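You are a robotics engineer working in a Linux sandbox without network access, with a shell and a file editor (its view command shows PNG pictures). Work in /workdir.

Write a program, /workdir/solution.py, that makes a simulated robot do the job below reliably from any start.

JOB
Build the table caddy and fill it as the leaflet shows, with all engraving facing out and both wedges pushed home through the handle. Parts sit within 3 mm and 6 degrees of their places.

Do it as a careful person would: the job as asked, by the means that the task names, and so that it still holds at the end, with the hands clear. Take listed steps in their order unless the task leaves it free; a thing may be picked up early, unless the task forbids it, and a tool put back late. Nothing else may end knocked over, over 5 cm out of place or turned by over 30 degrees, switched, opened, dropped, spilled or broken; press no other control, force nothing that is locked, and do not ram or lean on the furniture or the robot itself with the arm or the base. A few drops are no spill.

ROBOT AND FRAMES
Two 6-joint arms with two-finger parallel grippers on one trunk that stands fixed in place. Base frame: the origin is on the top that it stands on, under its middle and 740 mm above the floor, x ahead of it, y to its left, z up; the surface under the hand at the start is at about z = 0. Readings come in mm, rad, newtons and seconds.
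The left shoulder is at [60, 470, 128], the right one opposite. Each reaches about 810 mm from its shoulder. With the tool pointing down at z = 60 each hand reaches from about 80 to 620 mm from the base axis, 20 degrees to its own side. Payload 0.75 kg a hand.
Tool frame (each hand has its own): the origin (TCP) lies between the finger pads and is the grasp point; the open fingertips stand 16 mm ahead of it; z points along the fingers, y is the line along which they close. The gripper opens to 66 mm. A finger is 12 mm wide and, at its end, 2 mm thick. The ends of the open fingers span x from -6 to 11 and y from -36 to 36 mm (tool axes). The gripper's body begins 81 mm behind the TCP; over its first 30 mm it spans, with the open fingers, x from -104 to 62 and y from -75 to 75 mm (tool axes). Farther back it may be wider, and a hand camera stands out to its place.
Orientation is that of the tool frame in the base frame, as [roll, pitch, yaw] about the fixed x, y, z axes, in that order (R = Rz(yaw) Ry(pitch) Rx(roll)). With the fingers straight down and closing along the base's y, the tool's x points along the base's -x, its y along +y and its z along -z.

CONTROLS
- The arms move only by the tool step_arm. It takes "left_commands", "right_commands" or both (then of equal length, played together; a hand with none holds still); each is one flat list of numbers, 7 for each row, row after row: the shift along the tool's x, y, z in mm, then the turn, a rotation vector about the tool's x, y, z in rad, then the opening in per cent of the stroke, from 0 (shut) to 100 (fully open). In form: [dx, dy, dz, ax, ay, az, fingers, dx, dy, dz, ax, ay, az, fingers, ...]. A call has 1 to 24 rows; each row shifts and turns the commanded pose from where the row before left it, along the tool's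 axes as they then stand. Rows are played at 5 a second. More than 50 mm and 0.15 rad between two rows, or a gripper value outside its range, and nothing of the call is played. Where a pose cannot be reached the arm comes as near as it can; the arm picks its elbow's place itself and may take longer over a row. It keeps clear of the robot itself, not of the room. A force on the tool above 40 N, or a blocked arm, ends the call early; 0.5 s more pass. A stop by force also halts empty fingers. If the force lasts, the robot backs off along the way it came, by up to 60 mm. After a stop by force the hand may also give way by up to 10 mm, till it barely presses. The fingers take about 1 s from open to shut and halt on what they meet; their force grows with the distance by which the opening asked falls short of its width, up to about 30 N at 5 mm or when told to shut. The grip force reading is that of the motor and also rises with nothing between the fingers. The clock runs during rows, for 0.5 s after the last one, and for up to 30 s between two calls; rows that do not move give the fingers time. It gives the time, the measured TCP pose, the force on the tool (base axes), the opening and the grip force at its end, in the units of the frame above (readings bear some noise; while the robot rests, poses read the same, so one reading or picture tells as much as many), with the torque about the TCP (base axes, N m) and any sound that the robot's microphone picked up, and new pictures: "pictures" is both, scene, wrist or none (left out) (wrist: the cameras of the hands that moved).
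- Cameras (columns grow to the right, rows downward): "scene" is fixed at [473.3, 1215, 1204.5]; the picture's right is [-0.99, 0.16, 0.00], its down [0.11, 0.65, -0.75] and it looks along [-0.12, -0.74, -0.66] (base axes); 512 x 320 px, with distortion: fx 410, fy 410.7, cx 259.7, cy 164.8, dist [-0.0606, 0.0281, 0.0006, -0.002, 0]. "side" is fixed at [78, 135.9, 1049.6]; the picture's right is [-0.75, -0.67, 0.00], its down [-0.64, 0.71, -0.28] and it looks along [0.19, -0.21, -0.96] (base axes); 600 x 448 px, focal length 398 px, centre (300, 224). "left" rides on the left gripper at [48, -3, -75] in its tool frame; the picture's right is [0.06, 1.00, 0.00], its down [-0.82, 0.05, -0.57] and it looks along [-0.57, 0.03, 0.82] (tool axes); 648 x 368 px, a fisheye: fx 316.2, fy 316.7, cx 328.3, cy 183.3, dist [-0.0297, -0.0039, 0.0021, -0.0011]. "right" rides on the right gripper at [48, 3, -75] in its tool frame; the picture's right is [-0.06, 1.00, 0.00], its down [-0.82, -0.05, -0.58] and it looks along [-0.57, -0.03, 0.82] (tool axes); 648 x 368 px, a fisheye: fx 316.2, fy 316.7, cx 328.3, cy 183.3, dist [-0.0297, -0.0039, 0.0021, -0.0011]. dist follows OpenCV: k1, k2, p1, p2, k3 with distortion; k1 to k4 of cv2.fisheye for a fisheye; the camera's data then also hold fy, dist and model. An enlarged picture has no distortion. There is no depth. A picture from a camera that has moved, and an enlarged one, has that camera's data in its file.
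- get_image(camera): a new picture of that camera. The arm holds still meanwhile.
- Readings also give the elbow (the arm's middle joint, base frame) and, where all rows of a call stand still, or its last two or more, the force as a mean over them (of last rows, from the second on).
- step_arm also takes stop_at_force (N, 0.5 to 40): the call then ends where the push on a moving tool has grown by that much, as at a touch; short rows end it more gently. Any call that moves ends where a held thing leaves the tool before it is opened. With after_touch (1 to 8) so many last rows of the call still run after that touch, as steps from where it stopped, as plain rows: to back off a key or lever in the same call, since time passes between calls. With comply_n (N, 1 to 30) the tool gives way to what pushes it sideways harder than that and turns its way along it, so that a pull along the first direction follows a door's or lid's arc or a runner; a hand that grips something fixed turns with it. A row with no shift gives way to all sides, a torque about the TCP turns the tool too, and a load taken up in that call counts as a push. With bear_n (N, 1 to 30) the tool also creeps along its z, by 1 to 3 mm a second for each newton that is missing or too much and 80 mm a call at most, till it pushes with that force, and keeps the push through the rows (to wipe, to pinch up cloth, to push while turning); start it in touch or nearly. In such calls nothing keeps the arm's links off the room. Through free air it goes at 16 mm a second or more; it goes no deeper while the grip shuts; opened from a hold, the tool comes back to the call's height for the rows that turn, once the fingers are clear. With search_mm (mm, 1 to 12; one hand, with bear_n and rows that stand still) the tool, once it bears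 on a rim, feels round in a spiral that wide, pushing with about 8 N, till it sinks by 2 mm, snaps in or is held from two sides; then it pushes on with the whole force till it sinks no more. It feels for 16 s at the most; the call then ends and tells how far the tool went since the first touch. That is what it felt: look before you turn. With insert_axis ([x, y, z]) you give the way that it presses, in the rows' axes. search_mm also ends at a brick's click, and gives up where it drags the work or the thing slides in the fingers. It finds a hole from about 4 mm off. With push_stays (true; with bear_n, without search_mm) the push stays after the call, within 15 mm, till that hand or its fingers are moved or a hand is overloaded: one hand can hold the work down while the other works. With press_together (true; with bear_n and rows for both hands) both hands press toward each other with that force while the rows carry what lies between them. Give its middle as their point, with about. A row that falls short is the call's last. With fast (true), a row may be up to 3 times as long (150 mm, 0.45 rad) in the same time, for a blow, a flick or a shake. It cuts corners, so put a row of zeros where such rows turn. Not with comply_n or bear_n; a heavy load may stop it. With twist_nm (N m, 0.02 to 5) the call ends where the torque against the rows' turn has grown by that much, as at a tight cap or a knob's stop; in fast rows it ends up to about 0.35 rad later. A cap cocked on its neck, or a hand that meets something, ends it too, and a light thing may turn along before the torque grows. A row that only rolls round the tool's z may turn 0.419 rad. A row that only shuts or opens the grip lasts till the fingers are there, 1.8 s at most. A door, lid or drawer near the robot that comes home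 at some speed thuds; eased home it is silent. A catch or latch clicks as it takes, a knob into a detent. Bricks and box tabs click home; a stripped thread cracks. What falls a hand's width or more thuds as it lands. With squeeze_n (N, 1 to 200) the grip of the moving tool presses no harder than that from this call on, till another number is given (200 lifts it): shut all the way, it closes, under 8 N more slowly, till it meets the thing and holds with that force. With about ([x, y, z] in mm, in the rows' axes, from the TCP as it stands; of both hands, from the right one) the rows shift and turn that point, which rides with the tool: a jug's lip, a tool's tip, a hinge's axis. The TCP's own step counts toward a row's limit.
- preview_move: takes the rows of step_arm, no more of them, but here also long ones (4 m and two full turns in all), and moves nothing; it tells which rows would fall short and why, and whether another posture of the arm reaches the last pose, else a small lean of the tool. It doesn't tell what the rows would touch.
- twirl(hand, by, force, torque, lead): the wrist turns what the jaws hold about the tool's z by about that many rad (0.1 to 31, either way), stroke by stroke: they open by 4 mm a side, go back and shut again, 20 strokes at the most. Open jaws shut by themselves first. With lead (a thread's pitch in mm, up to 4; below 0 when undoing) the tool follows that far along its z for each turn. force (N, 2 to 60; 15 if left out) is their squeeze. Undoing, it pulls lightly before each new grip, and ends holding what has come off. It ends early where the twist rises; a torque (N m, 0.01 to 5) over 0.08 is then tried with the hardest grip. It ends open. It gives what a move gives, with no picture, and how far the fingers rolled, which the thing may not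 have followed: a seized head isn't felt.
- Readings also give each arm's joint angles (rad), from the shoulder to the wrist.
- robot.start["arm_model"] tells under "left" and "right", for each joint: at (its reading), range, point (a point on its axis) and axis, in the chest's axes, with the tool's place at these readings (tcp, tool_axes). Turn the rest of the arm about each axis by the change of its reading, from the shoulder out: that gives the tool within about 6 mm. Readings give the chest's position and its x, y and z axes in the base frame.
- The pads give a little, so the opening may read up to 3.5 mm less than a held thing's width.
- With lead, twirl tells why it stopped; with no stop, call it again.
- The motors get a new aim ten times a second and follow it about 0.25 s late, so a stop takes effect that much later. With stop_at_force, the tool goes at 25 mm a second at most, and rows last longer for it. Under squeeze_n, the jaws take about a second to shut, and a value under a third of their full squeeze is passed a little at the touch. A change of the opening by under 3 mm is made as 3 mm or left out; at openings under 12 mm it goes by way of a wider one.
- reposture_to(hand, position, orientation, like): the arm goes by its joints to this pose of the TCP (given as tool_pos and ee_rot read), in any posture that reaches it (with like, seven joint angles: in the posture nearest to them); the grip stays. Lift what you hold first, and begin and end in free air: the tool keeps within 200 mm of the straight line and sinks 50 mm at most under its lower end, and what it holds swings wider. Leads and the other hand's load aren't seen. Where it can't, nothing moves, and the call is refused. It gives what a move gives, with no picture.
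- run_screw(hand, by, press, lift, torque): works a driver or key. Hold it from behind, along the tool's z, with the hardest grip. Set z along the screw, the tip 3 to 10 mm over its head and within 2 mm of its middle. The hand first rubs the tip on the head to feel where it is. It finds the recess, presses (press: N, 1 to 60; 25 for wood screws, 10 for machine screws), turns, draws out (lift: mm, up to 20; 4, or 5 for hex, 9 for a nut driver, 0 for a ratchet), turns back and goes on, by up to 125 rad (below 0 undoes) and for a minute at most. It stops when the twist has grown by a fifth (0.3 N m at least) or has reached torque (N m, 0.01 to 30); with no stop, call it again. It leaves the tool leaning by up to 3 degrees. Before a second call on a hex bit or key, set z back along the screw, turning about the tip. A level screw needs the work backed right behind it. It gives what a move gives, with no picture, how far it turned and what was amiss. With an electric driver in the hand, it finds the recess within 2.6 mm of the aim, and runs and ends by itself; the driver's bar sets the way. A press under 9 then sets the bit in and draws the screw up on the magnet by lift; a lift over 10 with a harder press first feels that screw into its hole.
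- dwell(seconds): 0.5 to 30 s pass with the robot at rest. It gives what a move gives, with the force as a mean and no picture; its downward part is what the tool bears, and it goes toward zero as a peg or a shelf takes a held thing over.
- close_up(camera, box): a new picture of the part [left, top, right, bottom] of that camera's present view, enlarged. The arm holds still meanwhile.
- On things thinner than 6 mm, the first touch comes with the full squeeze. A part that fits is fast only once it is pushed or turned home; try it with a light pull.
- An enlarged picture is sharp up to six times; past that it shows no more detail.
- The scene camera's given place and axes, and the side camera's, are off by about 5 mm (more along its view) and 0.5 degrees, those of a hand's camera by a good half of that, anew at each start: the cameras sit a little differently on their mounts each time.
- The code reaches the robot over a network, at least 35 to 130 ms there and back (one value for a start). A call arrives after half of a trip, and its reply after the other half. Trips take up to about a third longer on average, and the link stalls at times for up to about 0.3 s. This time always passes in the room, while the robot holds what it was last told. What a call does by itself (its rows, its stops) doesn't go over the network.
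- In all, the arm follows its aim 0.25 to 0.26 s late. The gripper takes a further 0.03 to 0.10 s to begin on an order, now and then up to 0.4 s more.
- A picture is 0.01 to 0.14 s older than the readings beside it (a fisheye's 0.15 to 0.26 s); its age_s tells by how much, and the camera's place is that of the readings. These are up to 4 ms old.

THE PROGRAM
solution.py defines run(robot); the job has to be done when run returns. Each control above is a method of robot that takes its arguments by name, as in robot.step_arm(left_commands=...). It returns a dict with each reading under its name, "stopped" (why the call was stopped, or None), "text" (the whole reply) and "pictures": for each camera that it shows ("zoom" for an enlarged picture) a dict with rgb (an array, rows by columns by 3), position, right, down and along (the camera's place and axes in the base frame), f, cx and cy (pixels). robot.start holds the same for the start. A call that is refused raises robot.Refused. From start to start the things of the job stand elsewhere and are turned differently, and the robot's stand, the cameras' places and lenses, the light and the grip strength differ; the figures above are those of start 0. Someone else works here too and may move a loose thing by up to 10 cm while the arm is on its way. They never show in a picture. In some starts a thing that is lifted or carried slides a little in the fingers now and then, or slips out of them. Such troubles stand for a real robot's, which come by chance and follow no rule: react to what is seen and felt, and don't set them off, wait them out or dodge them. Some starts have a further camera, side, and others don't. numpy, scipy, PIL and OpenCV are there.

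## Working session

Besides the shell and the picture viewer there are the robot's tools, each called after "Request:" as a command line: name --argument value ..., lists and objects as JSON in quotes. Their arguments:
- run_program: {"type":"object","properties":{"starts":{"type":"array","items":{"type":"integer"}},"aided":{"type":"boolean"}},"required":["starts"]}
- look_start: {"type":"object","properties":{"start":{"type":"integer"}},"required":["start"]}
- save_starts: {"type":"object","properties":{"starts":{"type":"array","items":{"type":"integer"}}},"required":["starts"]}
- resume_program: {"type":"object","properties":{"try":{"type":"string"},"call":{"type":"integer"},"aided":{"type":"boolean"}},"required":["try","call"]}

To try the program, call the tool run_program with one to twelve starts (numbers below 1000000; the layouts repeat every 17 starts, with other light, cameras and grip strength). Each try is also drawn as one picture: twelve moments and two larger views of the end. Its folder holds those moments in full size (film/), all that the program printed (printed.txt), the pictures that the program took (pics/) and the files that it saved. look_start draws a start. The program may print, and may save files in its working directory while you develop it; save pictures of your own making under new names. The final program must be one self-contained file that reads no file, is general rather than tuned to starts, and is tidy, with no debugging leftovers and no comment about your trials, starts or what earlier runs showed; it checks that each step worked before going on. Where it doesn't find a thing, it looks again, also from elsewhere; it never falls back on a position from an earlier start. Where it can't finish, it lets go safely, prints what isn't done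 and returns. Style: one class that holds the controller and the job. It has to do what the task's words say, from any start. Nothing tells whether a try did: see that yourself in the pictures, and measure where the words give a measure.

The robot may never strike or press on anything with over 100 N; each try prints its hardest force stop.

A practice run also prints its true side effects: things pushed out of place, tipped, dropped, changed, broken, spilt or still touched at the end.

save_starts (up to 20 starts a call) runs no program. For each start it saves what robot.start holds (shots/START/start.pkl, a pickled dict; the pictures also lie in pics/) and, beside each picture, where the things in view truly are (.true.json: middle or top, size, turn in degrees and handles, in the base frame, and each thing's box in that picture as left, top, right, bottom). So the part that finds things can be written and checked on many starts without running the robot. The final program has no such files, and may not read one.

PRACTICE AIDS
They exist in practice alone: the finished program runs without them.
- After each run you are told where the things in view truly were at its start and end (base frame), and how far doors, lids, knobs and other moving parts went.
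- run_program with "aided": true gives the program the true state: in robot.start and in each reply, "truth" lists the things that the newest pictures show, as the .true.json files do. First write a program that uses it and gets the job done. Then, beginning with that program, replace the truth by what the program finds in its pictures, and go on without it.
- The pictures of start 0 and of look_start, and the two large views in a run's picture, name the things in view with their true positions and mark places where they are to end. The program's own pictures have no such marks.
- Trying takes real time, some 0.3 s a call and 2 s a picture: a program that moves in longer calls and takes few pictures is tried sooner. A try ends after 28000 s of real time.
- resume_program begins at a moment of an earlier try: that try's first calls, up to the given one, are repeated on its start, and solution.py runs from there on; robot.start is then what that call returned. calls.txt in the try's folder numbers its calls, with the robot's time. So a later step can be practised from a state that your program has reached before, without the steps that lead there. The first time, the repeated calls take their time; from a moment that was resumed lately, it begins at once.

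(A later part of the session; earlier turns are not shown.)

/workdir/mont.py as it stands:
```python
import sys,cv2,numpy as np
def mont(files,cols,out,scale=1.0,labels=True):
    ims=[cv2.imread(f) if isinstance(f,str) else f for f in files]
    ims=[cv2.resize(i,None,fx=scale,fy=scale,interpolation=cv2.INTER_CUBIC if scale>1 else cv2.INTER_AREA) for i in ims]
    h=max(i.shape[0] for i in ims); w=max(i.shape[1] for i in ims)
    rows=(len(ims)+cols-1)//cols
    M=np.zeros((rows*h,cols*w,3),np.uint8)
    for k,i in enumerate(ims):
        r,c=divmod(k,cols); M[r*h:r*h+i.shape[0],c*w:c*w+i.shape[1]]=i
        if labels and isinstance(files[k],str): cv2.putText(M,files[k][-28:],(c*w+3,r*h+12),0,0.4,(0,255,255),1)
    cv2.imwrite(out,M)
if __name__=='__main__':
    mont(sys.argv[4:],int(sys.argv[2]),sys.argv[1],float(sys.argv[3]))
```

```bash
cd /workdir && cat aid.py dev_all.py dev_res.py; cat dev.py; cat pv.py; cat lg.py
```

```text
from dev import *
class Aid(Dev):
    NAMES={'ketchup bottle':'ketchup','mustard bottle':'mustard','salt shaker':'salt','pepper shaker':'pepper','toothpick dispenser':'toothpicks'}
    def search(s,name,wrong):
        t=time.process_time(); r=super().search(name,wrong); s.log('SEARCH',name,round(r[0],2),apply(r[1],SHAPES[name].middle).round(),round(heading(r[1][:3,0])),'up' if r[1][2,2]>.5 else 'lying',len(s.scans),f'{time.process_time()-t:.1f}s'); return r
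    def confirm(s,name,T,hand=None):
        ok=super().confirm(name,T,hand); T=s.where(name); s.log('CONFIRM',name,bool(ok),apply(T,SHAPES[name].middle).round(1),round(heading(T[:3,0]),1),'tilt',round(np.degrees(np.arccos(np.clip(T[2,2],-1,1))),1)); return ok
    def orient(s,view,name):
        t=s.things[name]; a=t.lead; r=super().orient(view,name); s.log('ORIENT',name,view.n,round(r,2),'diff',round(t.lead-a,3),'kept' if s.things[name] is t else 'TURNED'); return r
    def both_ways(s,view,name):
        r=super().both_ways(view,name); s.log('WAYS',name,view.n,np.round(r,3),s.things[name].parent); return r
    def scan(s,*a,**k):
        n=len(s.scans); super().scan(*a,**k)
        if len(s.scans)>n: s.scans[-1].n=s.n; s.log('scan',s.n,a)
    def truth(s,*names):
        for t in s.robot.last.get('truth',[]):
            if any(n in t['name'] for n in names): s.log('   truth',t['name'],t['centre'],t['yaw'],t['tilt'])
    def run_in(s,hand,goal,back):
        super().run_in(hand,goal,back)
        T=s.where(hand); s.log('   run',hand,'err',T[:3,3]-goal[:3,3],np.degrees(rotvec(T[:3,:3]@goal[:3,:3].T)),'q',np.degrees(arm_joints(hand,T)-arm_joints(hand,goal)),'F',s.reply[hand+'_wrist_force'])
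    def miss(s,*a):
        m=super().miss(*a); s.log('      miss',round(m,2)); return m
    def rel(s,name,place=None):
        s.log(name,'vs place',deg(gap(ON_BASE[name] if place is None else place,s.relative(name,'base'))).round(1))
    def enter(s,name,seat,gate,side,aside,look):
        ok=super().enter(name,seat,gate,side,aside,look); s.log('ENTER',name,gate.level,gate.tilt*side,ok,s.offset(name,seat(gate.level)).ravel().round(1),'F',s.reply[s.things[name].parent+'_wrist_force']); return ok
    def sink(s,name,seat,level,look):
        ok=super().sink(name,seat,level,look); s.log('SINK',name,level,ok,s.offset(name,seat(level)).ravel().round(1),'F',s.reply[s.things[name].parent+'_wrist_force'],'base',xyz(s.where('base'))[[0,1,5]].round()); return ok
    def choose_grasp(s,hand,name,choices,here,goal,ignore=()):
        t=time.process_time(); r=super().choose_grasp(hand,name,choices,here,goal,ignore)
        if r[1] is None: s.log('GRASP none',hand,name,len(choices),f'{time.process_time()-t:.1f}s'); return r
        ends=[T@r[1].pose for T in (here,None if goal is None else goal@inv(r[2])) if T is not None]
        s.log('GRASP',hand,name,round(r[0],1),'w',r[1].width,'at',apply(r[1].pose,[PAD,0,TIP]).round(),'skew',np.degrees(gap(r[1].held,r[1].pose)[3:]).round(),'q',*[np.degrees(arm_joints(hand,A)).round() for A in ends],'z',*[A[:3,2] for A in ends],f'{time.process_time()-t:.1f}s')
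        return r
    def seize(s,hand,name,*a):
        super().seize(hand,name,*a); s.log('SEIZED',hand,name,'opening',s.reply[hand+'_opening'])
    def meeting(s,name,choices):
        t=time.process_time(); g,T=super().meeting(name,choices); s.log('MEET',name,len(choices),apply(g.pose,[PAD,0,TIP]).round(),xyz(T).round(),f'{time.process_time()-t:.1f}s'); return g,T
    def search_fallen(s,name,last,wrong):
        t=time.process_time(); r=super().search_fallen(name,last,wrong); s.log('FALLEN',name,round(r[0],2),apply(r[1],SHAPES[name].middle).round(),'n',r[1][:3,2],'x',r[1][:3,0],len(s.scans),f'{time.process_time()-t:.1f}s')
        pickle.dump((s.memory(),name,last,wrong,[c.n for c in s.scans]),open(f'fallen_{s.n:03d}.pkl','wb')); return r
    def drag(s,name):
        a=apply(s.where(name),SHAPES[name].middle); t=time.process_time(); ok=super().drag(name); s.log('DRAG',name,ok,a.round(),'->',apply(s.where(name),SHAPES[name].middle).round(),f'{time.process_time()-t:.1f}s'); return ok
    def play(s,hand,aims,rest=0,**o):
        super().play(hand,aims,rest,**o)
        if 'bear_n' in o: s.log('   bore',hand,(s.read[hand]-s.aim[hand])[:3,3].round(1),'F',s.reply[hand+'_wrist_force'],'tip',apply(s.where(hand),[PAD,0,TIP]).round(1))
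    def approach(s,hand,name,g):
        s.log('approach',hand,name,apply(s.where(name)@g.pose,[PAD,0,TIP]).round(),'z',(s.where(name)@g.pose)[:3,2],'y',(s.where(name)@g.pose)[:3,1]); super().approach(hand,name,g)
    def rescue(s,name,goal):
        super().rescue(name,goal); s.log('RESCUED',name)
    def watch(s,hand,points,*a,**k):
        ok=super().watch(hand,points,*a,**k); d=points.mean(0)-s.where(hand+' camera')[:3,3]
        s.log('watch',hand,[round(float(x)) for x in a[:4]],ok,'got',round(heading(d)),round(np.degrees(np.arccos(-unit(d)[2]))),round(np.linalg.norm(d))); return ok
    def realign(s,hand):
        a=s.read[hand]; super().realign(hand); s.log('realign',hand,round(span(a,s.read[hand]),1),hand in s.adrift)
    def face(s,view,name):
        ink=super().face(view,name); s.log('INK',name,view.n,round(ink,3))
    def check(s,name,swing):
        ok=super().check(name,swing); s.log('CHECK',name,swing,ok,apply(s.where(name),SHAPES[name].middle).round(1),'n',s.where(name)[:3,2]); return ok
    def at_home(s,name):
        ok=super().at_home(name); s.rel(name); s.log('HOME' if ok else 'NOTE not home',name); return ok
    def pick(s,hand,name,*a):
        super().pick(hand,name,*a); s.mark('held_'+name.replace(' ','_'))
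    def install(s,name):
        super().install(name); s.mark(name.replace(' ','_'))
    def survey(s):
        super().survey(); s.calib(); s.mark('surveyed')
    def put_aside(s,name,depth=0):
        s.log('NOTE aside',name); super().put_aside(name,depth)
    def slide_base(s):
        ok=super().slide_base(); s.log('BASE',ok,xyz(s.where('base'))[[0,1,5]].round())
        if ok: s.mark('based')
        return ok
    def persist(s,name,step):
        def logged(f):
            def g(*a):
                try: return f(*a)
                except Exception as e:
                    if not getattr(e,'noted',0):
                        e.noted=1; s.log('NOTE',e,'|',type(e).__name__,' '.join(f.name for f in traceback.extract_tb(e.__traceback__)[1:])); s.mark(f'trouble{s.robot.calls}')
                        if not isinstance(e,RuntimeError): s.log(traceback.format_exc())
                    raise
            return g
        if not hasattr(type(s),'wrapped'):
            type(s).wrapped=1
            for m in ('locate','recover'): setattr(type(s),m,logged(getattr(type(s),m)))
        super().persist(name,logged(step))
    def guarded(s,f):
        try: f()
        except Exception: s.log(traceback.format_exc())
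        s.log('cpu',round(time.process_time()))

class Dropper(Aid):
    """practice: lets each listed thing fall once while it is carried"""
    TRUE={'first':'','second':'','end wall':'end wall','long wall':'engraved','handle':'handle','deck':'deck','wedge':'wedge','plaque':'plaque','salt':'salt','pepper':'pepper','toothpicks':'toothpick','ketchup':'ketchup','mustard':'mustard'}
    def arm_drops(s,names,seed):
        s.drops=set(names); s.dice=np.random.default_rng(seed); s.cut=None
    def set_in(s,name,entered=False):
        if name in getattr(s,'drops',()):
            s.drops.discard(name); s.tries[name]=7; s.cut=(name,min(s.dice.uniform(0.05,1.2),1.0))
        super().set_in(name,entered)
    def play(s,hand,aims,rest=0,**o):
        if getattr(s,'cut',None) and s.carried(hand) and len(aims)>2:
            (name,f),s.cut=s.cut,None; k=max(int(f*len(aims)),2)
            super().play(hand,aims[:k-1],0 if f<1 else 3)
            s.opening[hand]=min(s.grasp[hand].width+9,66)
            try: super().play(hand,aims[k-1:k+1],2)
            except RuntimeError: pass
            s.opening[hand]=0; s.reply[hand+'_opening']=0
            s.dropped=name; s.log('NOTE DROP',name,round(f,2),xyz(s.where(name)).round())
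            raise RuntimeError('dropped')
        super().play(hand,aims,rest,**o)
    def snap(s,hand,points=None):
        v=super().snap(hand,points)
        if getattr(s,'dropped',None) and points is None:
            key=[w for k,w in s.TRUE.items() if w and k in s.dropped]
            s.truth(*key)
        return v
    def rescue(s,name,goal):
        s.dropped=None; return super().rescue(name,goal)
    def install(s,name):
        if ORDER.index(name)>s.stop_after: raise RuntimeError('enough')
        try: super().install(name)
        except RuntimeError as e:
            s.log('NOTE FAILED',name,e); raise
    stop_after=99
    def rack_plaque(s):
        if s.stop_after>5: super().rack_plaque()
def find_mark(robot,pattern):
    import glob
    for f in sorted(glob.glob('/workdir/runs/'+pattern)):
        d=pickle.load(open(f,'rb'))
        if abs(d['reply']['time']-robot.start['time'])<0.3 and np.allclose(d['reply']['left_tool_pos'],robot.start['left_tool_pos'],atol=2): return f
def go_on(j,names):
    try:
        for name in names:
            if name==WEDGES[0] and span(j.relative('plaque','racks'),SPARE_SLOT)>30: j.rack_plaque()
            j.install(name)
    except RuntimeError as e: j.log('NOTE FAILED',e); print('failed',e)
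    j.recover(); j.park('left'); j.park('right')
import sys
sys.path.insert(0,'/workdir')
from aid import *
def run(robot):
    j=Aid(robot)
    j.guarded(j.do_job)
import sys,re
sys.path.insert(0,'/workdir')
from aid import *
def run(robot):
    f=find_mark(robot,'04[5-9]*/mark_trouble*.pkl') or find_mark(robot,'0[5-9]*/mark_trouble*.pkl')
    L=open(os.path.dirname(f)+'/log.txt').read().split('\n'); tag=os.path.basename(f)[5:-4]
    k=[i for i,l in enumerate(L) if f'MARK {tag} ' in l][0]
    name=(['deck']+[m[1] for l in L[:k] if (m:=re.search(r'NOTE DROP (.*?) [\d.]+ ',l))])[-1]
    j=Aid(robot,f); j.tries[name]=7; j.log('resumed',f,name)
    j.guarded(lambda: (j.recover(),go_on(j,[name])))
import sys,os,pickle,time,traceback,copy
sys.path.insert(0,'/workdir')
from job import *
import job
np.set_printoptions(precision=2,suppress=True,linewidth=170)
def deg(g): return np.r_[g[:3],np.degrees(g[3:])]
def xyz(T): return np.r_[T[:3,3],Rotation.from_matrix(T[:3,:3]).as_euler('xyz',degrees=True)]
class Spy:
    def __init__(s,r): s.r=r; s.start=r.start; s.Refused=r.Refused; s.calls=0; s.last=None
    def __getattr__(s,n):
        def call(**k): s.calls+=1; s.last=getattr(s.r,n)(**k); return s.last
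        return call
class Dev(CaddyJob):
    def __init__(s,robot,resume=None):
        robot=Spy(robot); s.n=0; s.logf=open('log.txt','w'); os.makedirs('views',exist_ok=True)
        if resume:
            s.restore(resume); s.robot=robot; s.troubles=(RuntimeError,ValueError,robot.Refused); robot.calls=getattr(s,'calls',0); s.take(robot.start)
        else: super().__init__(robot)
    def accept(s,f): s.state,s.cov=f.state,f.cov
    def log(s,*a): print(f"[{s.reply['time']:.0f}]",*a,file=s.logf,flush=True)
    def memory(s):
        if s.robot is not None: s.calls=s.robot.calls
        d={k:v for k,v in s.__dict__.items() if k not in('robot','logf','views','scans','troubles')}
        d['reply']={k:v for k,v in s.reply.items() if k!='pictures'}
        d['things']={n:Record(**{**t.__dict__,'shape':None if t.shape is SHAPES.get(n) else t.shape}) for n,t in s.things.items()}
        return d
    def restore(s,d):
        if isinstance(d,str): d=pickle.load(open(d,'rb'))
        if isinstance(d,tuple): d=d[0]
        s.anchor={}; s.scans=[]; s.unexplored={}; s.snags=[]; s.doubted=[]; s.tries=dict.fromkeys(HANDLING,0); s.unsteady={*IN_RACK,'deck'}; s.__dict__.update(copy.deepcopy(d))
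        for g in s.grasp.values(): g.__dict__.setdefault('held',g.pose)
        for n,t in s.things.items(): t.shape=t.shape or SHAPES.get(n); t.__dict__.setdefault('lead',0.03)
    def mark(s,tag):
        s.calls=s.robot.calls
        pickle.dump(s.memory(),open(f'mark_{tag}.pkl','wb')); s.log('MARK',tag,'call',s.calls)
    def take(s,reply):
        super().take(reply)
        if reply.get('stopped') or 'short' in reply.get('text',''): s.log('STOP',reply['stopped'],[l for l in reply['text'].split('\n') if not l.startswith(('left_','right_','chest','time'))])
    def snap(s,hand,points=None):
        v=super().snap(hand,points); s.n+=1; v.n=s.n
        pic=list(s.robot.last['pictures'].values())[0]
        pickle.dump((s.memory(),pic,hand),open(f'views/{s.n:03d}.pkl','wb')); return v
    def fit(s,view,names,rough=False):
        t=time.process_time(); f=super().fit(view,names,rough)
        s.log('fit',view.n,view.hand,'rough' if rough else '',{n:(round(float(v),2),f.count[n]) for n,v in f.share.items()},f'{time.process_time()-t:.2f}s')
        if s.robot is not None: cv2.imwrite(f'views/{view.n:03d}.jpg',s.draw(view,names,f.state))
        return f
    def draw(s,view,names,state=None,scale=1):
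        state=s.state if state is None else state
        im=np.ascontiguousarray(view.rgb[...,::-1].clip(0,255).astype(np.uint8))
        if scale!=1: im=cv2.resize(im,None,fx=scale,fy=scale,interpolation=cv2.INTER_CUBIC)
        cam=s.where(view.hand+' camera',state)
        for n,(P,T,N,K) in s.visible_edges(view,names,state).items():
            p=(project(view,apply(inv(cam)@s.where(n,state),P))+0.5)*scale-0.5
            for q,k in zip(p,K): cv2.circle(im,tuple(np.round(q*16).astype(int).tolist()),12,[(0,0,255),(255,0,255),(0,255,0),(255,255,0),(255,128,0)][k],-1,cv2.LINE_AA,4)
        cv2.putText(im,f'{view.n} {view.hand} t{s.reply["time"]:.0f}',(3,14),0,0.5,(0,255,255),1)
        return im
    def calib(s):
        for h in HANDS:
            e=s.state[s.slots[h]]; s.log(h,'off',np.degrees(e[:6]),'flex',np.degrees(e[7:11]),'mount',deg(s.state[s.slots[h+' camera']]),'+-',np.sqrt(np.diag(s.cov)[s.slots[h+' camera']])[:3],'play',deg(s.state[s.slots[h+' play']]))
def load(run,n):
    """offline: the job's memory and the view as they were at picture n"""
    d,pic,hand=pickle.load(open(f'/workdir/runs/{run}/views/{n:03d}.pkl','rb'))
    j=Dev.__new__(Dev); j.restore(d); j.robot=None; j.logf=sys.stdout
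    v=make_view(pic,hand); v.n=n; return j,v
# pv.py cols scale RUN:n RUN:jn ... -> v/a.png   (RUN as 038_2)
import sys,pickle,cv2
from mont import mont
ims=[]
for a in sys.argv[3:]:
    r,ns=a.split(':'); r,s=r.split('_'); r=f'runs/{r}_start{s}/views'
    for n in ns.split(','):
        if n[0]=='j': ims.append(cv2.imread(f'{r}/{int(n[1:]):03d}.jpg')); continue
        d,pic,h=pickle.load(open(f'{r}/{int(n):03d}.pkl','rb')); im=pic['rgb'][...,::-1].copy(); cv2.putText(im,f's{s} {n} {h}',(3,14),0,0.5,(0,255,255),1); ims.append(im)
mont(ims,int(sys.argv[1]),'v/a.png',float(sys.argv[2]))
# lg.py RUN [pattern] : condensed log
import sys,re
pat=sys.argv[2] if len(sys.argv)>2 else 'ENTER|SINK|STOP|Error|vs place|File'
import glob
for f in sorted(glob.glob(f'/workdir/runs/{sys.argv[1]}*/log.txt')):
    print('==',f.split('/')[-2])
    for l in open(f):
        if re.search(pat,l): print(re.sub(r' +',' ',l.rstrip())[:230])
```

```bash
cd /workdir && sed -n 243,268p src/d_estimate.py; cat src/g_finding.py
```

```text
        return make_view(picture, hand)

    def match(self, view, names, rough=False):
        """Takes in what a picture shows of some things. Gives how well it shows them, and notes those missing."""
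        names = [name for name in dict.fromkeys(names) if name in self.things]
        fit = self.fit(view, names, rough)
        for name in sorted(fit.share, key=lambda n: (self.things[n].parent not in (None, *HANDS), -fit.count[n])):
            if fit.share.get(name, 1) < 0.78 and fit.count[name] > 25:
                before = self.cov.copy()
                self.unsettle(name)
                again = self.fit(view, names, True)
                if again.share.get(name, 0) > max(fit.share[name] + 0.12, 0.6) and again.found > fit.found:
                    fit, rough = again, True
                else:
                    self.cov = before
        self.missing = {name for name, share in fit.share.items() if share < 0.45 and fit.count[name] > 60}
        while min(fit.share.values(), default=1) < 0.55:
            names.remove(min(fit.share, key=fit.share.get))
            fit = self.fit(view, names, rough)
        self.state, self.cov, self.missing = fit.state, fit.cov, self.missing - set(fit.share)
        return fit.share

    def outline(self, *names):
        """Points all round some things."""
        return np.vstack([apply(self.where(name), s.points) for name in names for s in SHAPES[name].solids])

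    # ------------------------------------------------------------ finding

    def visit(self, points, tilt, distance, swing=0.0, roll=0.0, ignore=(), hand=None):
        """Brings a camera to view some points from its shoulder's side, or swung from there. Gives its hand."""
        middle = points.mean(0)
        hand = hand or HANDS[int(middle[1] < 60)]
        self.park(OTHER[hand])
        outward, ahead = ((p - SHOULDER[hand]) * [1, 1, 0] for p in (middle, PARKED[hand][:3, 3]))
        far, short = np.linalg.norm(outward), distance * np.sin(tilt * DEG)
        needed = np.arccos(np.clip((far ** 2 + short ** 2 - 230 ** 2) / (2 * far * short), -1, 1)) / DEG
        bearing = heading(outward) + swing + np.copysign(needed, np.cross(ahead, outward)[2]) * (swing == 0)
        return hand if self.watch(hand, points, bearing, tilt, distance, roll, ignore) else None

    def scan(self, place, hand=None, swing=0.0):
        """Takes a picture of the table around a place, to search in."""
        hand = self.visit(np.array([[*place, 0.0]]), 20 + abs(swing) / 3, 350, swing, 0, list(self.things), hand)
        if hand:
            view, own = self.snap(hand), self.arm(hand)
            shown = self.visible_edges(view, self.match(view, ["base", "deck", *IN_RACK], True), self.state)
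            known = np.vstack([np.zeros(3), *(apply(self.where(name), edges[0]) for name, edges in shown.items())])
            arms = gather(own[:2] + own[3:] + self.arm(OTHER[hand])).planes
            self.scans.append(make_scan(view, self.where(hand + " camera"), arms, known))

    def scan_more(self, last):
        """Scans where a thing was last, from a new side, or else where the table has been seen least."""
        if last is not None:
            place = last[:2] + self.random.normal(size=2) * 6 * len(self.scans)
            return self.scan(place, HANDS[self.random.integers(2)], self.random.uniform(-50, 50))
        seen = np.vstack([np.zeros(3), *(scan.ends[scan.free] for scan in self.scans)])
        counts, xs, ys = np.histogram2d(seen[:, 0], seen[:, 1], (range(110, 660, 60), range(-640, 330, 60)))
        x, y = np.unravel_index(np.argmin((counts + 1) * self.random.uniform(1, 3, counts.shape)), counts.shape)
        self.scan((xs[x] + 30, ys[y] + 30))

    def by_outline(self, name, shape):
        """A way to score poses of a plate by the edges in the last scans."""
        screens = gather(self.scene([name])).planes
        sights = [(scan, edge_distances(scan.sectors), free_depths(scan, screens)) for scan in self.scans[-8:]]

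        def score(R, middles, step):
            gains = sum(outline_gains(shape, R, middles, *sight, 2 + step) for sight in sights) / len(sights)
            return 2 * gains.min(1) + gains.max(1)

        return score

    def by_colour(self, name, unlike=()):
        """A way to score poses of a thing by its colour. It isn't seen against known things, but for unlike ones."""
        shape, own = SHAPES[name], [name, *self.carried(name)]
        screens, masks = (gather(self.scene(ignore)).planes for ignore in (own, [*own, *unlike]))
        sights = [[(scan, evidence(scan, colour, masks), free_depths(scan, screens)) for scan in self.scans]
                  for colour in [COLOURS.get(name, WOOD)] + [COLOURS["salt"]] * (name == "pepper")]

        def score(R, middles, _):
            origins = middles - R @ shape.middle
            body = likeness(shape, R, origins, sights[0])
            if name == "pepper":  # Its bright cap tells it from shadows.
                return body * (0.35 + likeness(SHAKER_CAP, R, origins, sights[1]))
            return body

        return score

    def refine(self, shape, score, R, middles, freedom, wrong=()):
        """Improves on guesses at a thing's turn and middle, but for wrong places. Gives the best score and pose."""
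        for step in (12, 9, 7, 5, 4, 3, 2, 1.5, 1, 0.5):
            scores = score(R, middles, step)
            for place in wrong:
                scores[np.linalg.norm(middles - place, axis=1) < (15 if shape.flat else 30)] = -1
            best = np.argsort(-scores)[:int(20 * step)]
            moves = self.random.normal(size=(20 * len(best), 6)) * step * freedom
            moves *= self.random.uniform(size=(len(moves), 1)) * (np.arange(len(moves)) >= len(best))[:, None]
            R = np.tile(R[best], (20, 1, 1)) @ Rotation.from_rotvec(moves[:, 3:]).as_matrix()
            middles = np.tile(middles[best], (20, 1)) + moves[:, :3]
        return scores.max(), pose(R[0], middles[0]) @ shift(*-shape.middle)

    def search_fallen(self, name, last, wrong):
        """Searches for a thing around its last pose, however it may lie, lean or be caught upright."""
        shape, count, noise, uniform = SHAPES[name], 21000, self.random.standard_t, self.random.uniform
        if shape.flat:
            score, headings = self.by_outline(name, shape), heading(last[:3, 0]) + 20 * noise(1.5, count)
            tilts = np.clip(uniform(-40, 220, count), 0, 180)
        else:
            score, headings = self.by_colour(name, ["racks", "base", "deck", *IN_RACK]), uniform(0, 360, count)
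            tilts = np.clip(uniform(-30, 150, count), 0, 90)
        angles = np.c_[headings, tilts + 3 * noise(3, count), 3 * noise(1, count)]
        R, origin = Rotation.from_euler("ZXZ", angles, True).as_matrix(), apply(last, shape.middle) * [1, 1, 0]
        moves, caught = np.clip(45 * noise(4, (count, 3)), -240, 240), slice(count // 3)
        R[caught] = last[:3, :3] @ Rotation.from_rotvec(noise(2, (count // 3, 3)) * [0.05, 0.04, 0.12]).as_matrix()
        moves[caught] = moves[caught] * [0.4, 0.25, 0.25] @ last[:3, :3].T
        middles, planes = origin + moves * [1, 1, 0], gather(TABLE + self.scene([name])).planes
        probes = np.vstack([shape.points[::4], shape.covered]) - shape.middle
        middles[:, 2] = shape.thick / 2 * np.abs(R[:, 2, 2]) + rest_heights(
            planes, probes @ R.transpose(0, 2, 1) + middles[:, None])
        middles[caught, 2] -= np.maximum(uniform(-60, 60, count // 3), 0)

        def plausible(R, middles, step):
            scores = score(R, middles, step)
            if shape.flat:
                scores += 0.2 - np.linalg.norm(middles - origin, axis=1) / 1500
                ranks = np.argsort(-scores)
                scores[ranks[500:]] = -1
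                for k in ranks[:500]:
                    depth = -distances(planes, middles[k] + probes[::2] @ R[k].T).min()
                    scores[k] -= max(depth - 3 - step / 2, 0) / 6
            return scores

        best, T = self.refine(shape, plausible, R, middles, spread(1, 1, 0.7, 1.2, 0.6, 0.6), wrong)
        return best, T @ FLIP[0] if name == "deck" and T[2, 2] < 0 else T

    def search(self, name, wrong):
        """Searches for a thing that rests on the table, but for wrong places. Gives the best score and pose."""
        shape, screens = SHAPES[name], gather(self.scene([name, *self.carried(name)])).planes
        swing, count = np.pi if name in HANDLING else 0.4, 20000 if name in CONDIMENTS else 6000
        score, results = self.by_colour(name), []
        for stance in stances(name):
            places = self.random.uniform((20, -720, -swing), (700, 420, swing), (count, 3))
            for step in (20, 12, 8, 5, 3, 2, 1):
                R = Rotation.from_rotvec(places[:, 2:] * Z).as_matrix()
                scores = score(R @ stance[:3, :3], R @ apply(stance, shape.middle) + places * [1, 1, 0], step)
                if shape.profile:
                    scores *= (distances(screens, places * [1, 1, 0] + 22 * Z) > 2) * (0.75 + stance[2, 2] / 4)
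                for place in wrong:
                    scores[np.linalg.norm(places[:, :2] - place[:2], axis=1) < 30] = 0
                elite = places[np.argsort(-scores)[:5 * step]]
                places = np.vstack([elite, np.repeat(elite, 30, 0)])
                places[len(elite):] += self.random.normal(size=(30 * len(elite), 3)) * step * [1, 1, 0.01]
            results.append((scores.max(), shift(*elite[0, :2]) @ turn("z", elite[0, 2] / DEG) @ stance))
        return max(results, key=lambda result: result[0])

    def suppose(self, name, T):
        """Takes a thing to rest at about the pose that a search gave."""
        self.put(name, T, np.zeros(6))
        doubt = spread(8, 8, 4, 6, 6, 5) if name in self.unsteady else spread(8, 8, 0.3, 0.1, 0.1, 3)
        self.loosen(name, doubt * (0.4 if name in IN_RACK else 1), shift(*apply(T, SHAPES[name].middle)))

    def forget(self, name, last=np.eye(4)):
        """Takes a thing out of the scene until it is found. It is kept far below its last pose."""
        self.put(name, pose(last[:3, :3], (*last[:2, 3], -5000)), np.zeros(6))

    def study(self, name, swing, hand=None):
        """A close picture of a thing: from above if it lies, and from aslant if it stands."""
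        names, lying = [name, *self.carried(name)], SHAPES[name].flat == (abs(self.where(name)[2, 2]) > 0.5)
        points = self.outline(*names)
        hand = self.visit(points, 18 if lying else 42, 285, swing, ignore=names, hand=hand)
        return hand and self.snap(hand, np.vstack([points + step for step in corners(-15, 15, -15, 15, 0, 0)]))

    def both_ways(self, view, name):
        """The shares of a thing's outline that a picture shows, the way round that its model is and the other."""
        thing, state, cov, T, shares = self.things[name], self.state.copy(), self.cov.copy(), self.where(name), []
        for guess in (T, half_turned(thing.shape, T)):
            self.suppose(name, guess)
            fit = self.fit(view, [name, *self.carried(name)], True)
            shares.append(fit.found / max(sum(fit.count.values()), len(self.outline(name)) / 4, 75))
        self.things[name], self.state, self.cov = thing, state, cov
        return shares

    def orient(self, view, name):
        """Turns a loose thing's model half round once the pictures favour that. Gives the share that this one shows."""
        shares = self.both_ways(view, name)
        self.things[name].lead += shares[0] - shares[1]
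        if self.things[name].lead <= 0:
            self.suppose(name, half_turned(SHAPES[name], self.where(name)))
        return max(shares)

    def confirm(self, name, T, hand=None):
        """Looks closely at where a search has a thing. Tells whether it is there, either way round."""
        self.suppose(name, half_turned(BASE, T) if name == "base" and T[0, 0] > 0 else T)
        view = self.study(name, 0, hand)
        return bool(view and self.orient(view, name) > 0.6 and self.match(view, [name, *self.carried(name)], True))

    def confirm_fallen(self, name, T):
        """Looks from three sides at where a search has a thing that may lie anyhow."""
        self.suppose(name, T)
        return (SHAPES[name].flat or self.confirm(name, T)) and sum(self.check(name, s) for s in (35, 0, -35)) > 1

    def find(self, name, confirm, last=None):
        """Searches for a thing and makes sure of it. As long as it isn't found, more of the table is scanned."""
        shape, fallen = SHAPES[name], last is not None and name in self.unsteady
        wrong, self.doubted = self.doubted, []
        for _ in range(12):
            results = [self.search_fallen(name, last, wrong)] if fallen else []
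            if not (fallen and shape.flat):
                results = [(0.7 * score, T) for score, T in results] + [self.search(name, wrong)]
            score, T = max(results, key=lambda result: result[0])
            if score > 0.1:
                if confirm(name, T):
                    return
                wrong = wrong[-4:] + [apply(T, shape.middle)]
            self.forget(name, T if last is None else last)
            for near in (last is not None, fallen and shape.flat):
                self.scan_more(apply(last, shape.middle) if near else None)
        raise RuntimeError(f"the {name} isn't found")

    def face(self, view, name):
        """Turns a plate's model round if the side in view shows that the engraving is on the other."""
        half, bottom, top = ENGRAVED[name]
        T = inv(self.where(view.hand + " camera")) @ self.where(name)
        front = inv(T)[2, 3] > 0
        grid = np.stack(np.meshgrid(np.arange(-half, half, 0.5), np.arange(bottom, top, 0.5),
                                    THICK * (front - 0.5)), -1)[:, :, 0]
        patch = sample(view.rgb, project(view, apply(T, grid))).mean(2).astype(np.uint8)
        ink = np.mean(patch < 0.8 * cv2.dilate(cv2.medianBlur(patch, 5), np.ones((13, 13))))
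        if (ink > 0.17) != front and abs(unit(T[:3, 3]) @ T[:3, 2]) > 0.3:
            self.things[name].pose = self.things[name].pose @ screw(self.state[self.slots[name]]) @ FLIP[0]
            self.reserve(name, spread(0.5, 0.5, 0.5, 1, 0.3, 0.3))
        return ink

    def check(self, name, swing):
        """Looks again at a thing where it should be, and tells whether it is there."""
        self.unsettle(name)
        names, view = {name, *self.carried(name)}, self.study(name, swing, HANDLING[name].hand)
        view = view or self.study(name, swing, OTHER[HANDLING[name].hand])
        if view and name in self.unsteady and self.things[name].parent is None:
            self.orient(view, name)
        shares = self.match(view, self.near(name), True) if view else {}
        if sum(shares.get(part, 0) > 0.68 for part in names) <= len(self.missing & names):
            return False
        if name in ENGRAVED:
            self.face(view, name)
        return True

    def locate(self, name):
        """Makes sure where a thing is: where it was last, or else wherever a new search finds it."""
        last, swings = self.where(name), (30, 55) if name in IN_RACK else (0, 40)
        if last[2, 3] < -100 or not any(self.check(name, swing) for swing in swings):
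            self.scans, self.unsteady = [], self.unsteady | {name} - {"base"}
            self.forget(name, last)
            for hand, swing in itertools.product(HANDS, (-35, 35)):
                self.scan(apply(last, SHAPES[name].middle)[:2], hand, swing)
            self.find(name, self.confirm if name == "base" else self.confirm_fallen, last)

    def confirm_racks(self, name, T):
        """Looks for the plates in the main rack."""
        self.suppose(name, T)
        for part, slot in IN_RACK.items():
            self.put(part, slot, spread(1.5, 0.3, 0.6, 1.5, 0.3, 0.2), name)
        plates, seen = list(IN_RACK)[:5], set()
        for swing in (-25, 30):
            if self.visit(self.outline(*plates), 35, 330, swing, ignore=[name, *plates], hand="left"):
                seen.update(self.look("left", plates, self.outline(*plates), True))
        return len(seen) > 3

    def confirm_leaflet(self, name, T):
        """Settles the leaflet's place by the edges of its front."""
        front = T @ ON_LEAFLET
        middles = front[:3, 3] + self.random.normal(size=(1000, 3)) * [10, 50, 0]
        _, front = self.refine(SHEET, self.by_outline(name, SHEET), np.tile(front[:3, :3], (1000, 1, 1)), middles,
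                               spread(1, 1, 0, 0, 0.3, 0.1))
        T = front @ inv(ON_LEAFLET)
        self.put(name, shift(*T[:2, 3]) @ turn("z", heading(T[:3, 0])), np.zeros(6))
        return True

    def calibrate(self, hand):
        """Looks at the base from several sides, which shows how the arm's joints differ from their readings."""
        self.scans, seen = [], 0
        for tilt, distance, swing, roll in [(15, 300, 0, 0), (25, 280, 0, 70), (25, 280, 0, -70), (48, 320, 20, 0)]:
            if "base" in self.things:
                points = self.outline("base")
                seen += bool(self.visit(points, tilt, distance, swing, roll, ["base"], hand)
                             and self.look(hand, ["base"], points, True))
            if not seen:
                for place in SCANS["base"]:
                    self.scan(place, hand)
                self.find("base", lambda name, T: self.confirm(name, T, hand))
                seen = 1

    def survey(self):
        """Finds everything on the table, while the hands keep out of what hasn't been seen."""
        for hand in HANDS:
            self.park(hand)
        for hand in HANDS[::-1]:
            self.calibrate(hand)
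        self.scans = []
        for place in SCANS["left"]:
            self.scan(place, "left")
        self.find("racks", self.confirm_racks)
        self.put("walls", np.eye(4), np.zeros(6), "racks")
        del self.unexplored["side"]
        for place in SCANS["right"]:
            self.scan(place, "right")
        self.find("leaflet", self.confirm_leaflet)
        del self.unexplored["back"]
        for name in ("deck", *CONDIMENTS[::-1]):
            self.find(name, self.confirm)
        del self.unexplored["table"]
```

```bash
cd /workdir && awk '/MARK trouble604/{f=1} {a[NR]=$0} END{}' runs/061_start118/log.txt; n=$(grep -n "MARK trouble604" runs/061_start118/log.txt | cut -d: -f1); sed -n "$((n-42)),$((n+75))p" runs/061_start118/log.txt | sed 's/  */ /g' | cut -c1-220
```

```text
[1093] run left err [ 0.31 1.93 -2.85] [ 0.39 0.25 -0.03] q [ 0.16 0.28 0.15 0.24 -0.02 0.12] F [0.5, 1.2, 1.6]
[1093] miss 2.38
[1096] run left err [-0.48 -0.95 1.27] [-0.04 0.18 0.25] q [-0.11 -0.01 -0.24 -0.07 0.34 -0.4 ] F [0.4, -0.1, 2.0]
[1096] miss 1.49
[1099] run left err [-0.11 0.84 -0.04] [-0.04 0.15 0.08] q [ 0.16 -0.02 0.03 -0.11 0.12 0.1 ] F [0.9, 0.3, 1.7]
[1099] miss 0.84
[1102] run left err [-0.63 0.74 0.13] [-0.15 0.16 -0.21] q [ 0.18 -0.09 0.11 -0.25 0.13 0.45] F [0.6, 0.5, 2.4]
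[1102] miss 1.15
[1105] run left err [-0.71 0.99 -1.53] [-0.05 -0.13 0.11] q [ 0.08 -0.2 0.58 -0.02 -0.52 0.06] F [1.3, -0.9, 2.0]
[1105] miss 0.74
[1105] miss 0.74
[1108] ENTER plaque 16 0.0 False [-0.6 1.6 -0.7 -0.4 1.6 -0.9] F [-4.6, 3.8, 8.0]
[1110] run left err [ 0.21 0.83 -0.3 ] [0.13 0.03 0.1 ] q [ 0.07 0.03 0.01 0.11 0.04 -0.07] F [0.9, 0.1, 1.8]
[1110] miss 1.06
[1113] run left err [ 0.5 0.11 -1.22] [ 0.01 0.04 -0.03] q [ 0.05 0.17 0.02 -0.02 -0.13 0.11] F [0.7, 0.6, 0.9]
[1113] miss 0.71
[1113] miss 0.71
[1118] ENTER plaque 16 0.0 True [-0.6 1.1 -6.1 -0.5 1.1 -6.7] F [-0.4, 1.5, 1.9]
[1119] SINK plaque 10 True [ 0.1 0.5 -3.7 0.3 0.5 -4.2] F [2.2, -0.8, 0.6] base [ 233. 19. -178.]
[1121] SINK plaque 0 True [1.4 0.3 0.3 1.5 0.3 0.1] F [2.4, 0.1, 8.6] base [ 233. 19. -178.]
[1135] realign left 0.2 False
[1139] watch left [-22, 42, 285, 0] True got -22 42 279
[1139] fit 184 left rough {'second wedge': (0.92, 24), 'first wedge': (1.0, 23)} 0.12s
[1139] CHECK second wedge 30 True [447.2 -31.1 24.8] n [-1. -0.01 0. ]
[1144] realign left 2.7 False
[1144] watch left [-69, 18, 285, 0] True got -69 16 295
[1144] fit 185 left rough {'base': (1.0, 86), 'handle': (0.94, 64), 'deck': (0.91, 348)} 0.28s
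[1144] CHECK base 0 True [232.6 18.9 5.1] n [-0.01 -0. 1. ]
[1144] GRASP none left second wedge 0 0.0s
[1144] GRASP left second wedge 2.4 w 5.6 at [-7. 23. 0.] skew [0. 0. 0.] q [-42. 42. 73. -50. 43. 79.] [-64. 5. 122. -57. 20. 73.] z [ 0.01 -0.71 -0.71] [ 0.03 -0.7 -0.71] 0.0s
[1144] GRASP left second wedge 2.4 w 5.6 at [-7. 23. 0.] skew [0. 0. 0.] q [-42. 42. 73. -50. 43. 79.] [-64. 5. 122. -57. 20. 73.] z [ 0.01 -0.71 -0.71] [ 0.03 -0.7 -0.71] 0.0s
[1144] approach left second wedge [447. -22. 32.] z [ 0.01 -0.71 -0.71] y [ 1. 0.01 -0. ]
[1150] fit 186 left rough {'second wedge': (0.92, 24), 'first wedge': (0.75, 8)} 0.03s
[1154] run left err [ -2.28 5.77 -12.49] [ 0.89 1.08 -0.18] q [ 0.37 0.6 1.07 -0.3 0.21 0.75] F [-5.5, 5.3, 1.3]
[1154] miss 13.39
[1157] run left err [ 1.08 -0.59 0.37] [ 0.18 -0.05 0.06] q [-0.03 0.17 -0.5 0.53 0.15 -0.58] F [-5.4, 5.1, 1.1]
[1157] miss 1.27
[1157] fit 187 left rough {'second wedge': (0.42, 24)} 0.03s
[1157] fit 187 left rough {} 0.01s
[1157] miss 0.9
[1163] STOP stopped in row 4 (left hand): the force on the tool passed its limit at 45 N (the readings are from after the stop); the commanded pose is now the measured one ["left joints allow a turn about the tool's z of
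[1163] NOTE the left arm was stopped: stopped in row 4 (left hand): the force on the tool passed its limit at 45 N (the readings are from after the stop); the commanded pose is now the measured one | RuntimeError step fe
[1163] MARK trouble604 call 604
[1164] realign left 0.8 False
[1165] STOP stopped in row 6 (left hand): the force on the tool passed its limit at 41 N (the readings are from after the stop); the commanded pose is now the measured one ["left joints allow a turn about the tool's z of
[1165] NOTE the left arm was stopped: stopped in row 6 (left hand): the force on the tool passed its limit at 41 N (the readings are from after the stop); the commanded pose is now the measured one | RuntimeError recover
[1165] MARK trouble606 call 606
[1166] realign left 0.4 False
[1168] STOP stopped in row 6 (left hand): the force on the tool passed its limit at 40 N (the readings are from after the stop); the commanded pose is now the measured one ["left joints allow a turn about the tool's z of
[1168] NOTE the left arm was stopped: stopped in row 6 (left hand): the force on the tool passed its limit at 40 N (the readings are from after the stop); the commanded pose is now the measured one | RuntimeError recover
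[1168] MARK trouble608 call 608
[1169] realign left 0.2 False
[1171] STOP stopped in row 6 (left hand): the force on the tool passed its limit at 40 N (the readings are from after the stop); the commanded pose is now the measured one ["left joints allow a turn about the tool's z of
[1171] NOTE the left arm was stopped: stopped in row 6 (left hand): the force on the tool passed its limit at 40 N (the readings are from after the stop); the commanded pose is now the measured one | RuntimeError recover
[1171] MARK trouble610 call 610
[1172] realign left 3.5 False
[1180] realign left 1.0 False
[1181] watch left [-22, 42, 285, 0] True got -22 43 273
[1181] fit 188 left rough {'second wedge': (0.92, 24), 'first wedge': (1.0, 21)} 0.13s
[1181] CHECK second wedge 30 True [447.2 -31.6 25. ] n [-1. -0.01 0. ]
[1186] realign left 0.9 False
[1186] watch left [-69, 18, 285, 0] True got -70 16 294
[1186] fit 189 left rough {'base': (1.0, 86), 'handle': (0.92, 64), 'deck': (0.91, 344)} 0.19s
[1186] CHECK base 0 True [232.4 18.9 5.1] n [-0.01 -0. 1. ]
[1186] GRASP none left second wedge 0 0.0s
[1186] GRASP left second wedge 2.3 w 5.6 at [-7. 23. 0.] skew [0. 0. 0.] q [ -41. 41. 74. -50. 43. -100.] [ -64. 5. 123. -59. 19. -105.] z [ 0.01 -0.7 -0.71] [ 0.03 -0.7 -0.71] 0.1s
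[1186] GRASP left second wedge 2.3 w 5.6 at [-7. 23. 0.] skew [0. 0. 0.] q [ -41. 41. 74. -50. 43. -100.] [ -64. 5. 123. -59. 19. -105.] z [ 0.01 -0.7 -0.71] [ 0.03 -0.7 -0.71] 0.0s
[1186] approach left second wedge [447. -23. 32.] z [ 0.01 -0.7 -0.71] y [-1. -0.01 0. ]
[1196] fit 190 left rough {'second wedge': (0.5, 24)} 0.02s
[1196] fit 190 left rough {} 0.00s
[1201] run left err [ -1.3 4.84 -12.07] [1.07 0.86 0.07] q [ 0.24 0.68 0.75 0.24 -0.03 0.12] F [-2.3, 2.3, 0.4]
[1201] miss 12.33
[1204] run left err [-1.66 1.66 -0.09] [-0.13 0.46 -0.02] q [ 0.14 -0.27 0.58 -0.53 0.21 0.34] F [-4.8, 4.6, 0.1]
[1204] miss 2.12
[1206] run left err [-0.38 0.6 0.81] [ 0.02 0.11 -0.26] q [ 0.09 -0.07 -0.05 0.04 0.4 0.07] F [-3.8, 3.2, 0.3]
[1206] miss 0.47
[1206] fit 191 left rough {'second wedge': (0.63, 24)} 0.03s
[1206] miss 1.76
[1210] SEIZED left second wedge opening 4.4
[1211] MARK held_second_wedge call 630
[1225] watch right [175, 45, 320] True got 152 40 308
[1225] fit 192 left rough {'base': (0.77, 8), 'handle': (0.91, 60), 'second wedge': (1.0, 10), 'deck': (0.98, 166)} 0.18s
[1225] fit 193 right rough {'base': (1.0, 60), 'handle': (0.97, 100), 'second wedge': (0.93, 46), 'deck': (0.94, 310)} 0.20s
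[1228] watch right [150, 35, 320] True got 150 32 301
[1228] fit 194 left {'base': (0.77, 8), 'handle': (0.9, 61), 'second wedge': (0.93, 14), 'deck': (0.94, 174)} 0.06s
[1228] fit 195 right {'handle': (0.95, 104), 'second wedge': (0.89, 48), 'deck': (0.94, 303)} 0.07s
[1231] run left err [ 1.37 4.18 -3.27] [ 0.7 0.07 -0.13] q [0.53 0.01 0.38 0.56 0.45 0.06] F [-2.2, 4.4, 2.5]
[1231] miss 5.36
[1234] run left err [-1.04 0.63 -0.68] [-0.2 0.31 0.36] q [-0.08 -0.1 0.4 -1.04 -0.31 0.52] F [-1.8, 4.6, 4.2]
[1234] miss 1.27
[1237] run left err [-1.27 -0.15 -0.48] [-0.01 0.15 0.42] q [-0.32 -0.06 0.19 0.11 -0.45 -0.71] F [-0.8, 4.4, 3.6]
[1237] miss 1.24
[1240] run left err [ 0.63 1.28 -0.22] [0. 0.15 0.3 ] q [ 0.16 -0.13 0.22 -0.16 -0.03 -0.03] F [-2.3, 5.9, 3.6]
[1240] miss 1.05
[1242] run left err [ 0.08 -1.75 -0.38] [-0.16 -0.06 -0.03] q [-0.12 0.29 -0.18 -0.54 -0.22 0.5 ] F [-2.2, 4.8, 4.1]
[1242] miss 0.6
[1242] fit 196 left {'handle': (0.95, 58), 'second wedge': (0.79, 14), 'deck': (0.91, 74)} 0.06s
[1242] fit 197 right {'handle': (0.94, 104), 'second wedge': (0.98, 22), 'deck': (0.95, 314)} 0.07s
[1242] miss 0.43
[1247] fit 198 left rough {'handle': (0.88, 60), 'second wedge': (1.0, 12), 'deck': (0.73, 43)} 0.17s
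[1247] fit 198 left rough {'handle': (0.98, 59), 'second wedge': (1.0, 12), 'deck': (0.94, 40)} 0.09s
[1247] fit 199 right rough {'handle': (0.94, 100), 'second wedge': (0.97, 16), 'deck': (0.94, 275)} 0.19s
[1247] ENTER second wedge 20 -0.0 True [ 0.3 -3.2 0.2 0.3 -3.1 0. ] F [-1.2, 7.1, 4.2]
[1249] fit 200 left rough {'handle': (1.0, 61), 'second wedge': (1.0, 10), 'deck': (0.96, 37)} 0.17s
[1249] fit 201 right rough {'handle': (0.96, 98), 'second wedge': (0.7, 18), 'deck': (0.94, 270)} 0.23s
[1249] SINK second wedge 14 True [ 0.2 -0.4 0.4 0.2 -0.3 0.2] F [-0.9, 4.9, 3.6] base [ 233. 17. -178.]
[1253] fit 202 left rough {'handle': (0.91, 59), 'deck': (0.99, 32)} 0.17s
[1253] fit 203 right rough {'handle': (0.95, 99), 'second wedge': (0.72, 15), 'deck': (0.92, 255)} 0.20s
[1257] fit 204 left rough {'handle': (0.8, 48), 'second wedge': (0.62, 8), 'deck': (0.98, 39)} 0.19s
[1257] fit 205 right rough {'handle': (0.56, 93), 'second wedge': (0.82, 22), 'deck': (0.92, 242)} 0.22s
[1257] fit 205 right rough {'handle': (0.9, 66), 'second wedge': (0.9, 20), 'deck': (0.92, 244)} 0.12s
[1257] SINK second wedge 0 True [-0.5 0.2 -0.3 -0.4 0.5 -0.8] F [-1.0, 8.9, 6.6] base [ 233. 10. -175.]
[1266] watch right [175, 45, 320] True got 172 38 275
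[1266] fit 206 right rough {'handle': (0.0, 59), 'second wedge': (0.78, 24), 'deck': (0.94, 352)} 0.24s
[1266] fit 206 right rough {'handle': (0.97, 60), 'second wedge': (0.81, 24), 'deck': (0.95, 349)} 0.12s
[1270] watch right [150, 35, 320] True got 153 37 304
[1270] fit 207 right {'base': (0.84, 159), 'handle': (0.96, 104), 'second wedge': (0.8, 26), 'deck': (0.94, 335)} 0.10s
[1270] second wedge vs place [-1.1 -0.4 -0.4 0.4 -0.2 0.7]
```

```bash
cd /workdir && python3 pv.py 4 1.0 061_118:j184,j186,j187,j190,j191,186,187,191; n=$(grep -n "MARK second_wedge" runs/061_start118/log.txt | cut -d: -f1); sed -n "$((n)),$((n+75))p" runs/061_start118/log.txt | sed 's/  */ /g' | cut -c1-180 | grep -v "^\[[0-9]*\] miss" | grep -v STOP | head -50
```

```text
[1270] MARK second_wedge call 670
[1279] realign left 0.1 False
[1287] watch left [-25, 42, 285, 0] True got -25 42 277
[1287] fit 208 left rough {'first wedge': (0.87, 24)} 0.11s
[1287] CHECK first wedge 30 True [447.8 -96.3 25.2] n [-1. -0.01 0. ]
[1290] watch left [-70, 18, 285, 0] True got -71 16 293
[1290] fit 209 left rough {'base': (1.0, 83), 'handle': (0.9, 61), 'second wedge': (1.0, 14), 'deck': (0.9, 344)} 0.20s
[1290] CHECK base 0 True [232. 12.3 5.1] n [-0.01 -0. 1. ]
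[1290] GRASP none left first wedge 0 0.0s
[1290] GRASP left first wedge 2.7 w 5.6 at [-7. 23. 0.] skew [0. 0. 0.] q [-46. 52. 54. -41. 47. 65.] [-59. 8. 117. -56. 22. 73.] z [ 0.01 -0.71 -0.71] [ 0.07 -0.7 -0.71] 0.0s
[1290] GRASP left first wedge 2.7 w 5.6 at [-7. 23. 0.] skew [0. 0. 0.] q [-46. 52. 54. -41. 47. 65.] [-59. 8. 117. -56. 22. 73.] z [ 0.01 -0.71 -0.71] [ 0.07 -0.7 -0.71] 0.0s
[1290] approach left first wedge [448. -87. 32.] z [ 0.01 -0.71 -0.71] y [ 1. 0.01 -0. ]
[1295] fit 210 left rough {'first wedge': (0.96, 24)} 0.02s
[1300] run left err [ -1.65 5.84 -13.7 ] [ 1.25 1.18 -0.11] q [ 0.32 0.58 1.02 -0.02 0.35 0.29] F [-6.3, 7.0, 1.0]
[1303] run left err [-0.89 0.25 -1.31] [-0.17 -0.08 0.25] q [-0.08 -0.29 0.89 -0.45 -0.78 0.43] F [-5.6, 6.1, 0.7]
[1303] fit 211 left rough {'first wedge': (0.32, 22)} 0.02s
[1303] fit 211 left rough {} 0.00s
[1308] NOTE the left arm was stopped: stopped in row 4 (left hand): the force on the tool passed its limit at 47 N (the readings are from after the stop); the commanded pose is now
[1308] MARK trouble688 call 688
[1309] realign left 0.8 False
[1311] NOTE the left arm was stopped: stopped in row 6 (left hand): the force on the tool passed its limit at 40 N (the readings are from after the stop); the commanded pose is now
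[1311] MARK trouble690 call 690
[1312] realign left 0.6 False
[1314] NOTE the left arm was stopped: stopped in row 6 (left hand): the force on the tool passed its limit at 43 N (the readings are from after the stop); the commanded pose is now
[1314] MARK trouble692 call 692
[1315] realign left 0.2 False
[1316] NOTE the left arm was stopped: stopped in row 6 (left hand): the force on the tool passed its limit at 44 N (the readings are from after the stop); the commanded pose is now
[1316] MARK trouble694 call 694
[1317] realign left 0.6 False
[1319] NOTE the left arm was stopped: stopped in row 6 (left hand): the force on the tool passed its limit at 43 N (the readings are from after the stop); the commanded pose is now
[1319] MARK trouble696 call 696
[1320] realign left 0.2 False
[1322] NOTE the left arm was stopped: stopped in row 6 (left hand): the held thing left the tool; the commanded pose is now the measured one | RuntimeError recover slide play play
[1322] MARK trouble698 call 698
[1322] realign left 0.7 False
[1331] realign left 1.0 False
[1333] watch left [-25, 42, 285, 0] True got -25 44 268
[1333] fit 212 left rough {'first wedge': (0.85, 24)} 0.14s
[1333] CHECK first wedge 30 True [447.9 -96.5 25.3] n [-1. -0.01 -0. ]
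[1336] watch left [-70, 18, 285, 0] True got -73 16 294
[1336] fit 213 left rough {'base': (1.0, 84), 'handle': (0.91, 61), 'second wedge': (1.0, 14), 'deck': (0.91, 342)} 0.23s
[1336] CHECK base 0 True [231.8 12.2 5.1] n [-0.01 -0. 1. ]
[1336] GRASP none left first wedge 0 0.0s
[1336] GRASP left first wedge 0.7 w 5.6 at [-7. 23. 0.] skew [0. 0. 0.] q [-47. 52. 54. -41. 47. 64.] [-59. 8. 117. -55. 22. 73.] z [ 0.01 -0.7 -0.71] [ 0.07 -0.7 -0.71] 0.0s
[1336] GRASP left first wedge 0.7 w 5.6 at [-7. 23. 0.] skew [0. 0. 0.] q [-47. 52. 54. -41. 47. 64.] [-59. 8. 117. -55. 22. 73.] z [ 0.01 -0.7 -0.71] [ 0.07 -0.7 -0.71] 0.0s
[1336] approach left first wedge [448. -88. 32.] z [ 0.01 -0.7 -0.71] y [1. 0.01 0. ]
[1341] fit 214 left rough {'first wedge': (1.0, 24)} 0.02s
[1346] run left err [ -1.84 6.92 -12.93] [0.97 1.2 0.19] q [ 0.38 0.13 1.87 -0.54 -0.19 0.65] F [-4.5, 4.9, 0.5]
[1349] run left err [ 1.32 -0.58 -2.28] [ 0.26 -0.16 -0.32] q [ 0.04 0.64 -0.9 0.4 0.43 -0.04] F [-6.5, 7.6, 1.2]
[1352] run left err [ 0.42 0.75 -1.5 ] [ 0.36 0.13 -0.26] q [ 0.09 0.31 -0.47 0.37 0.57 -0.17] F [-6.6, 6.2, 0.7]
```

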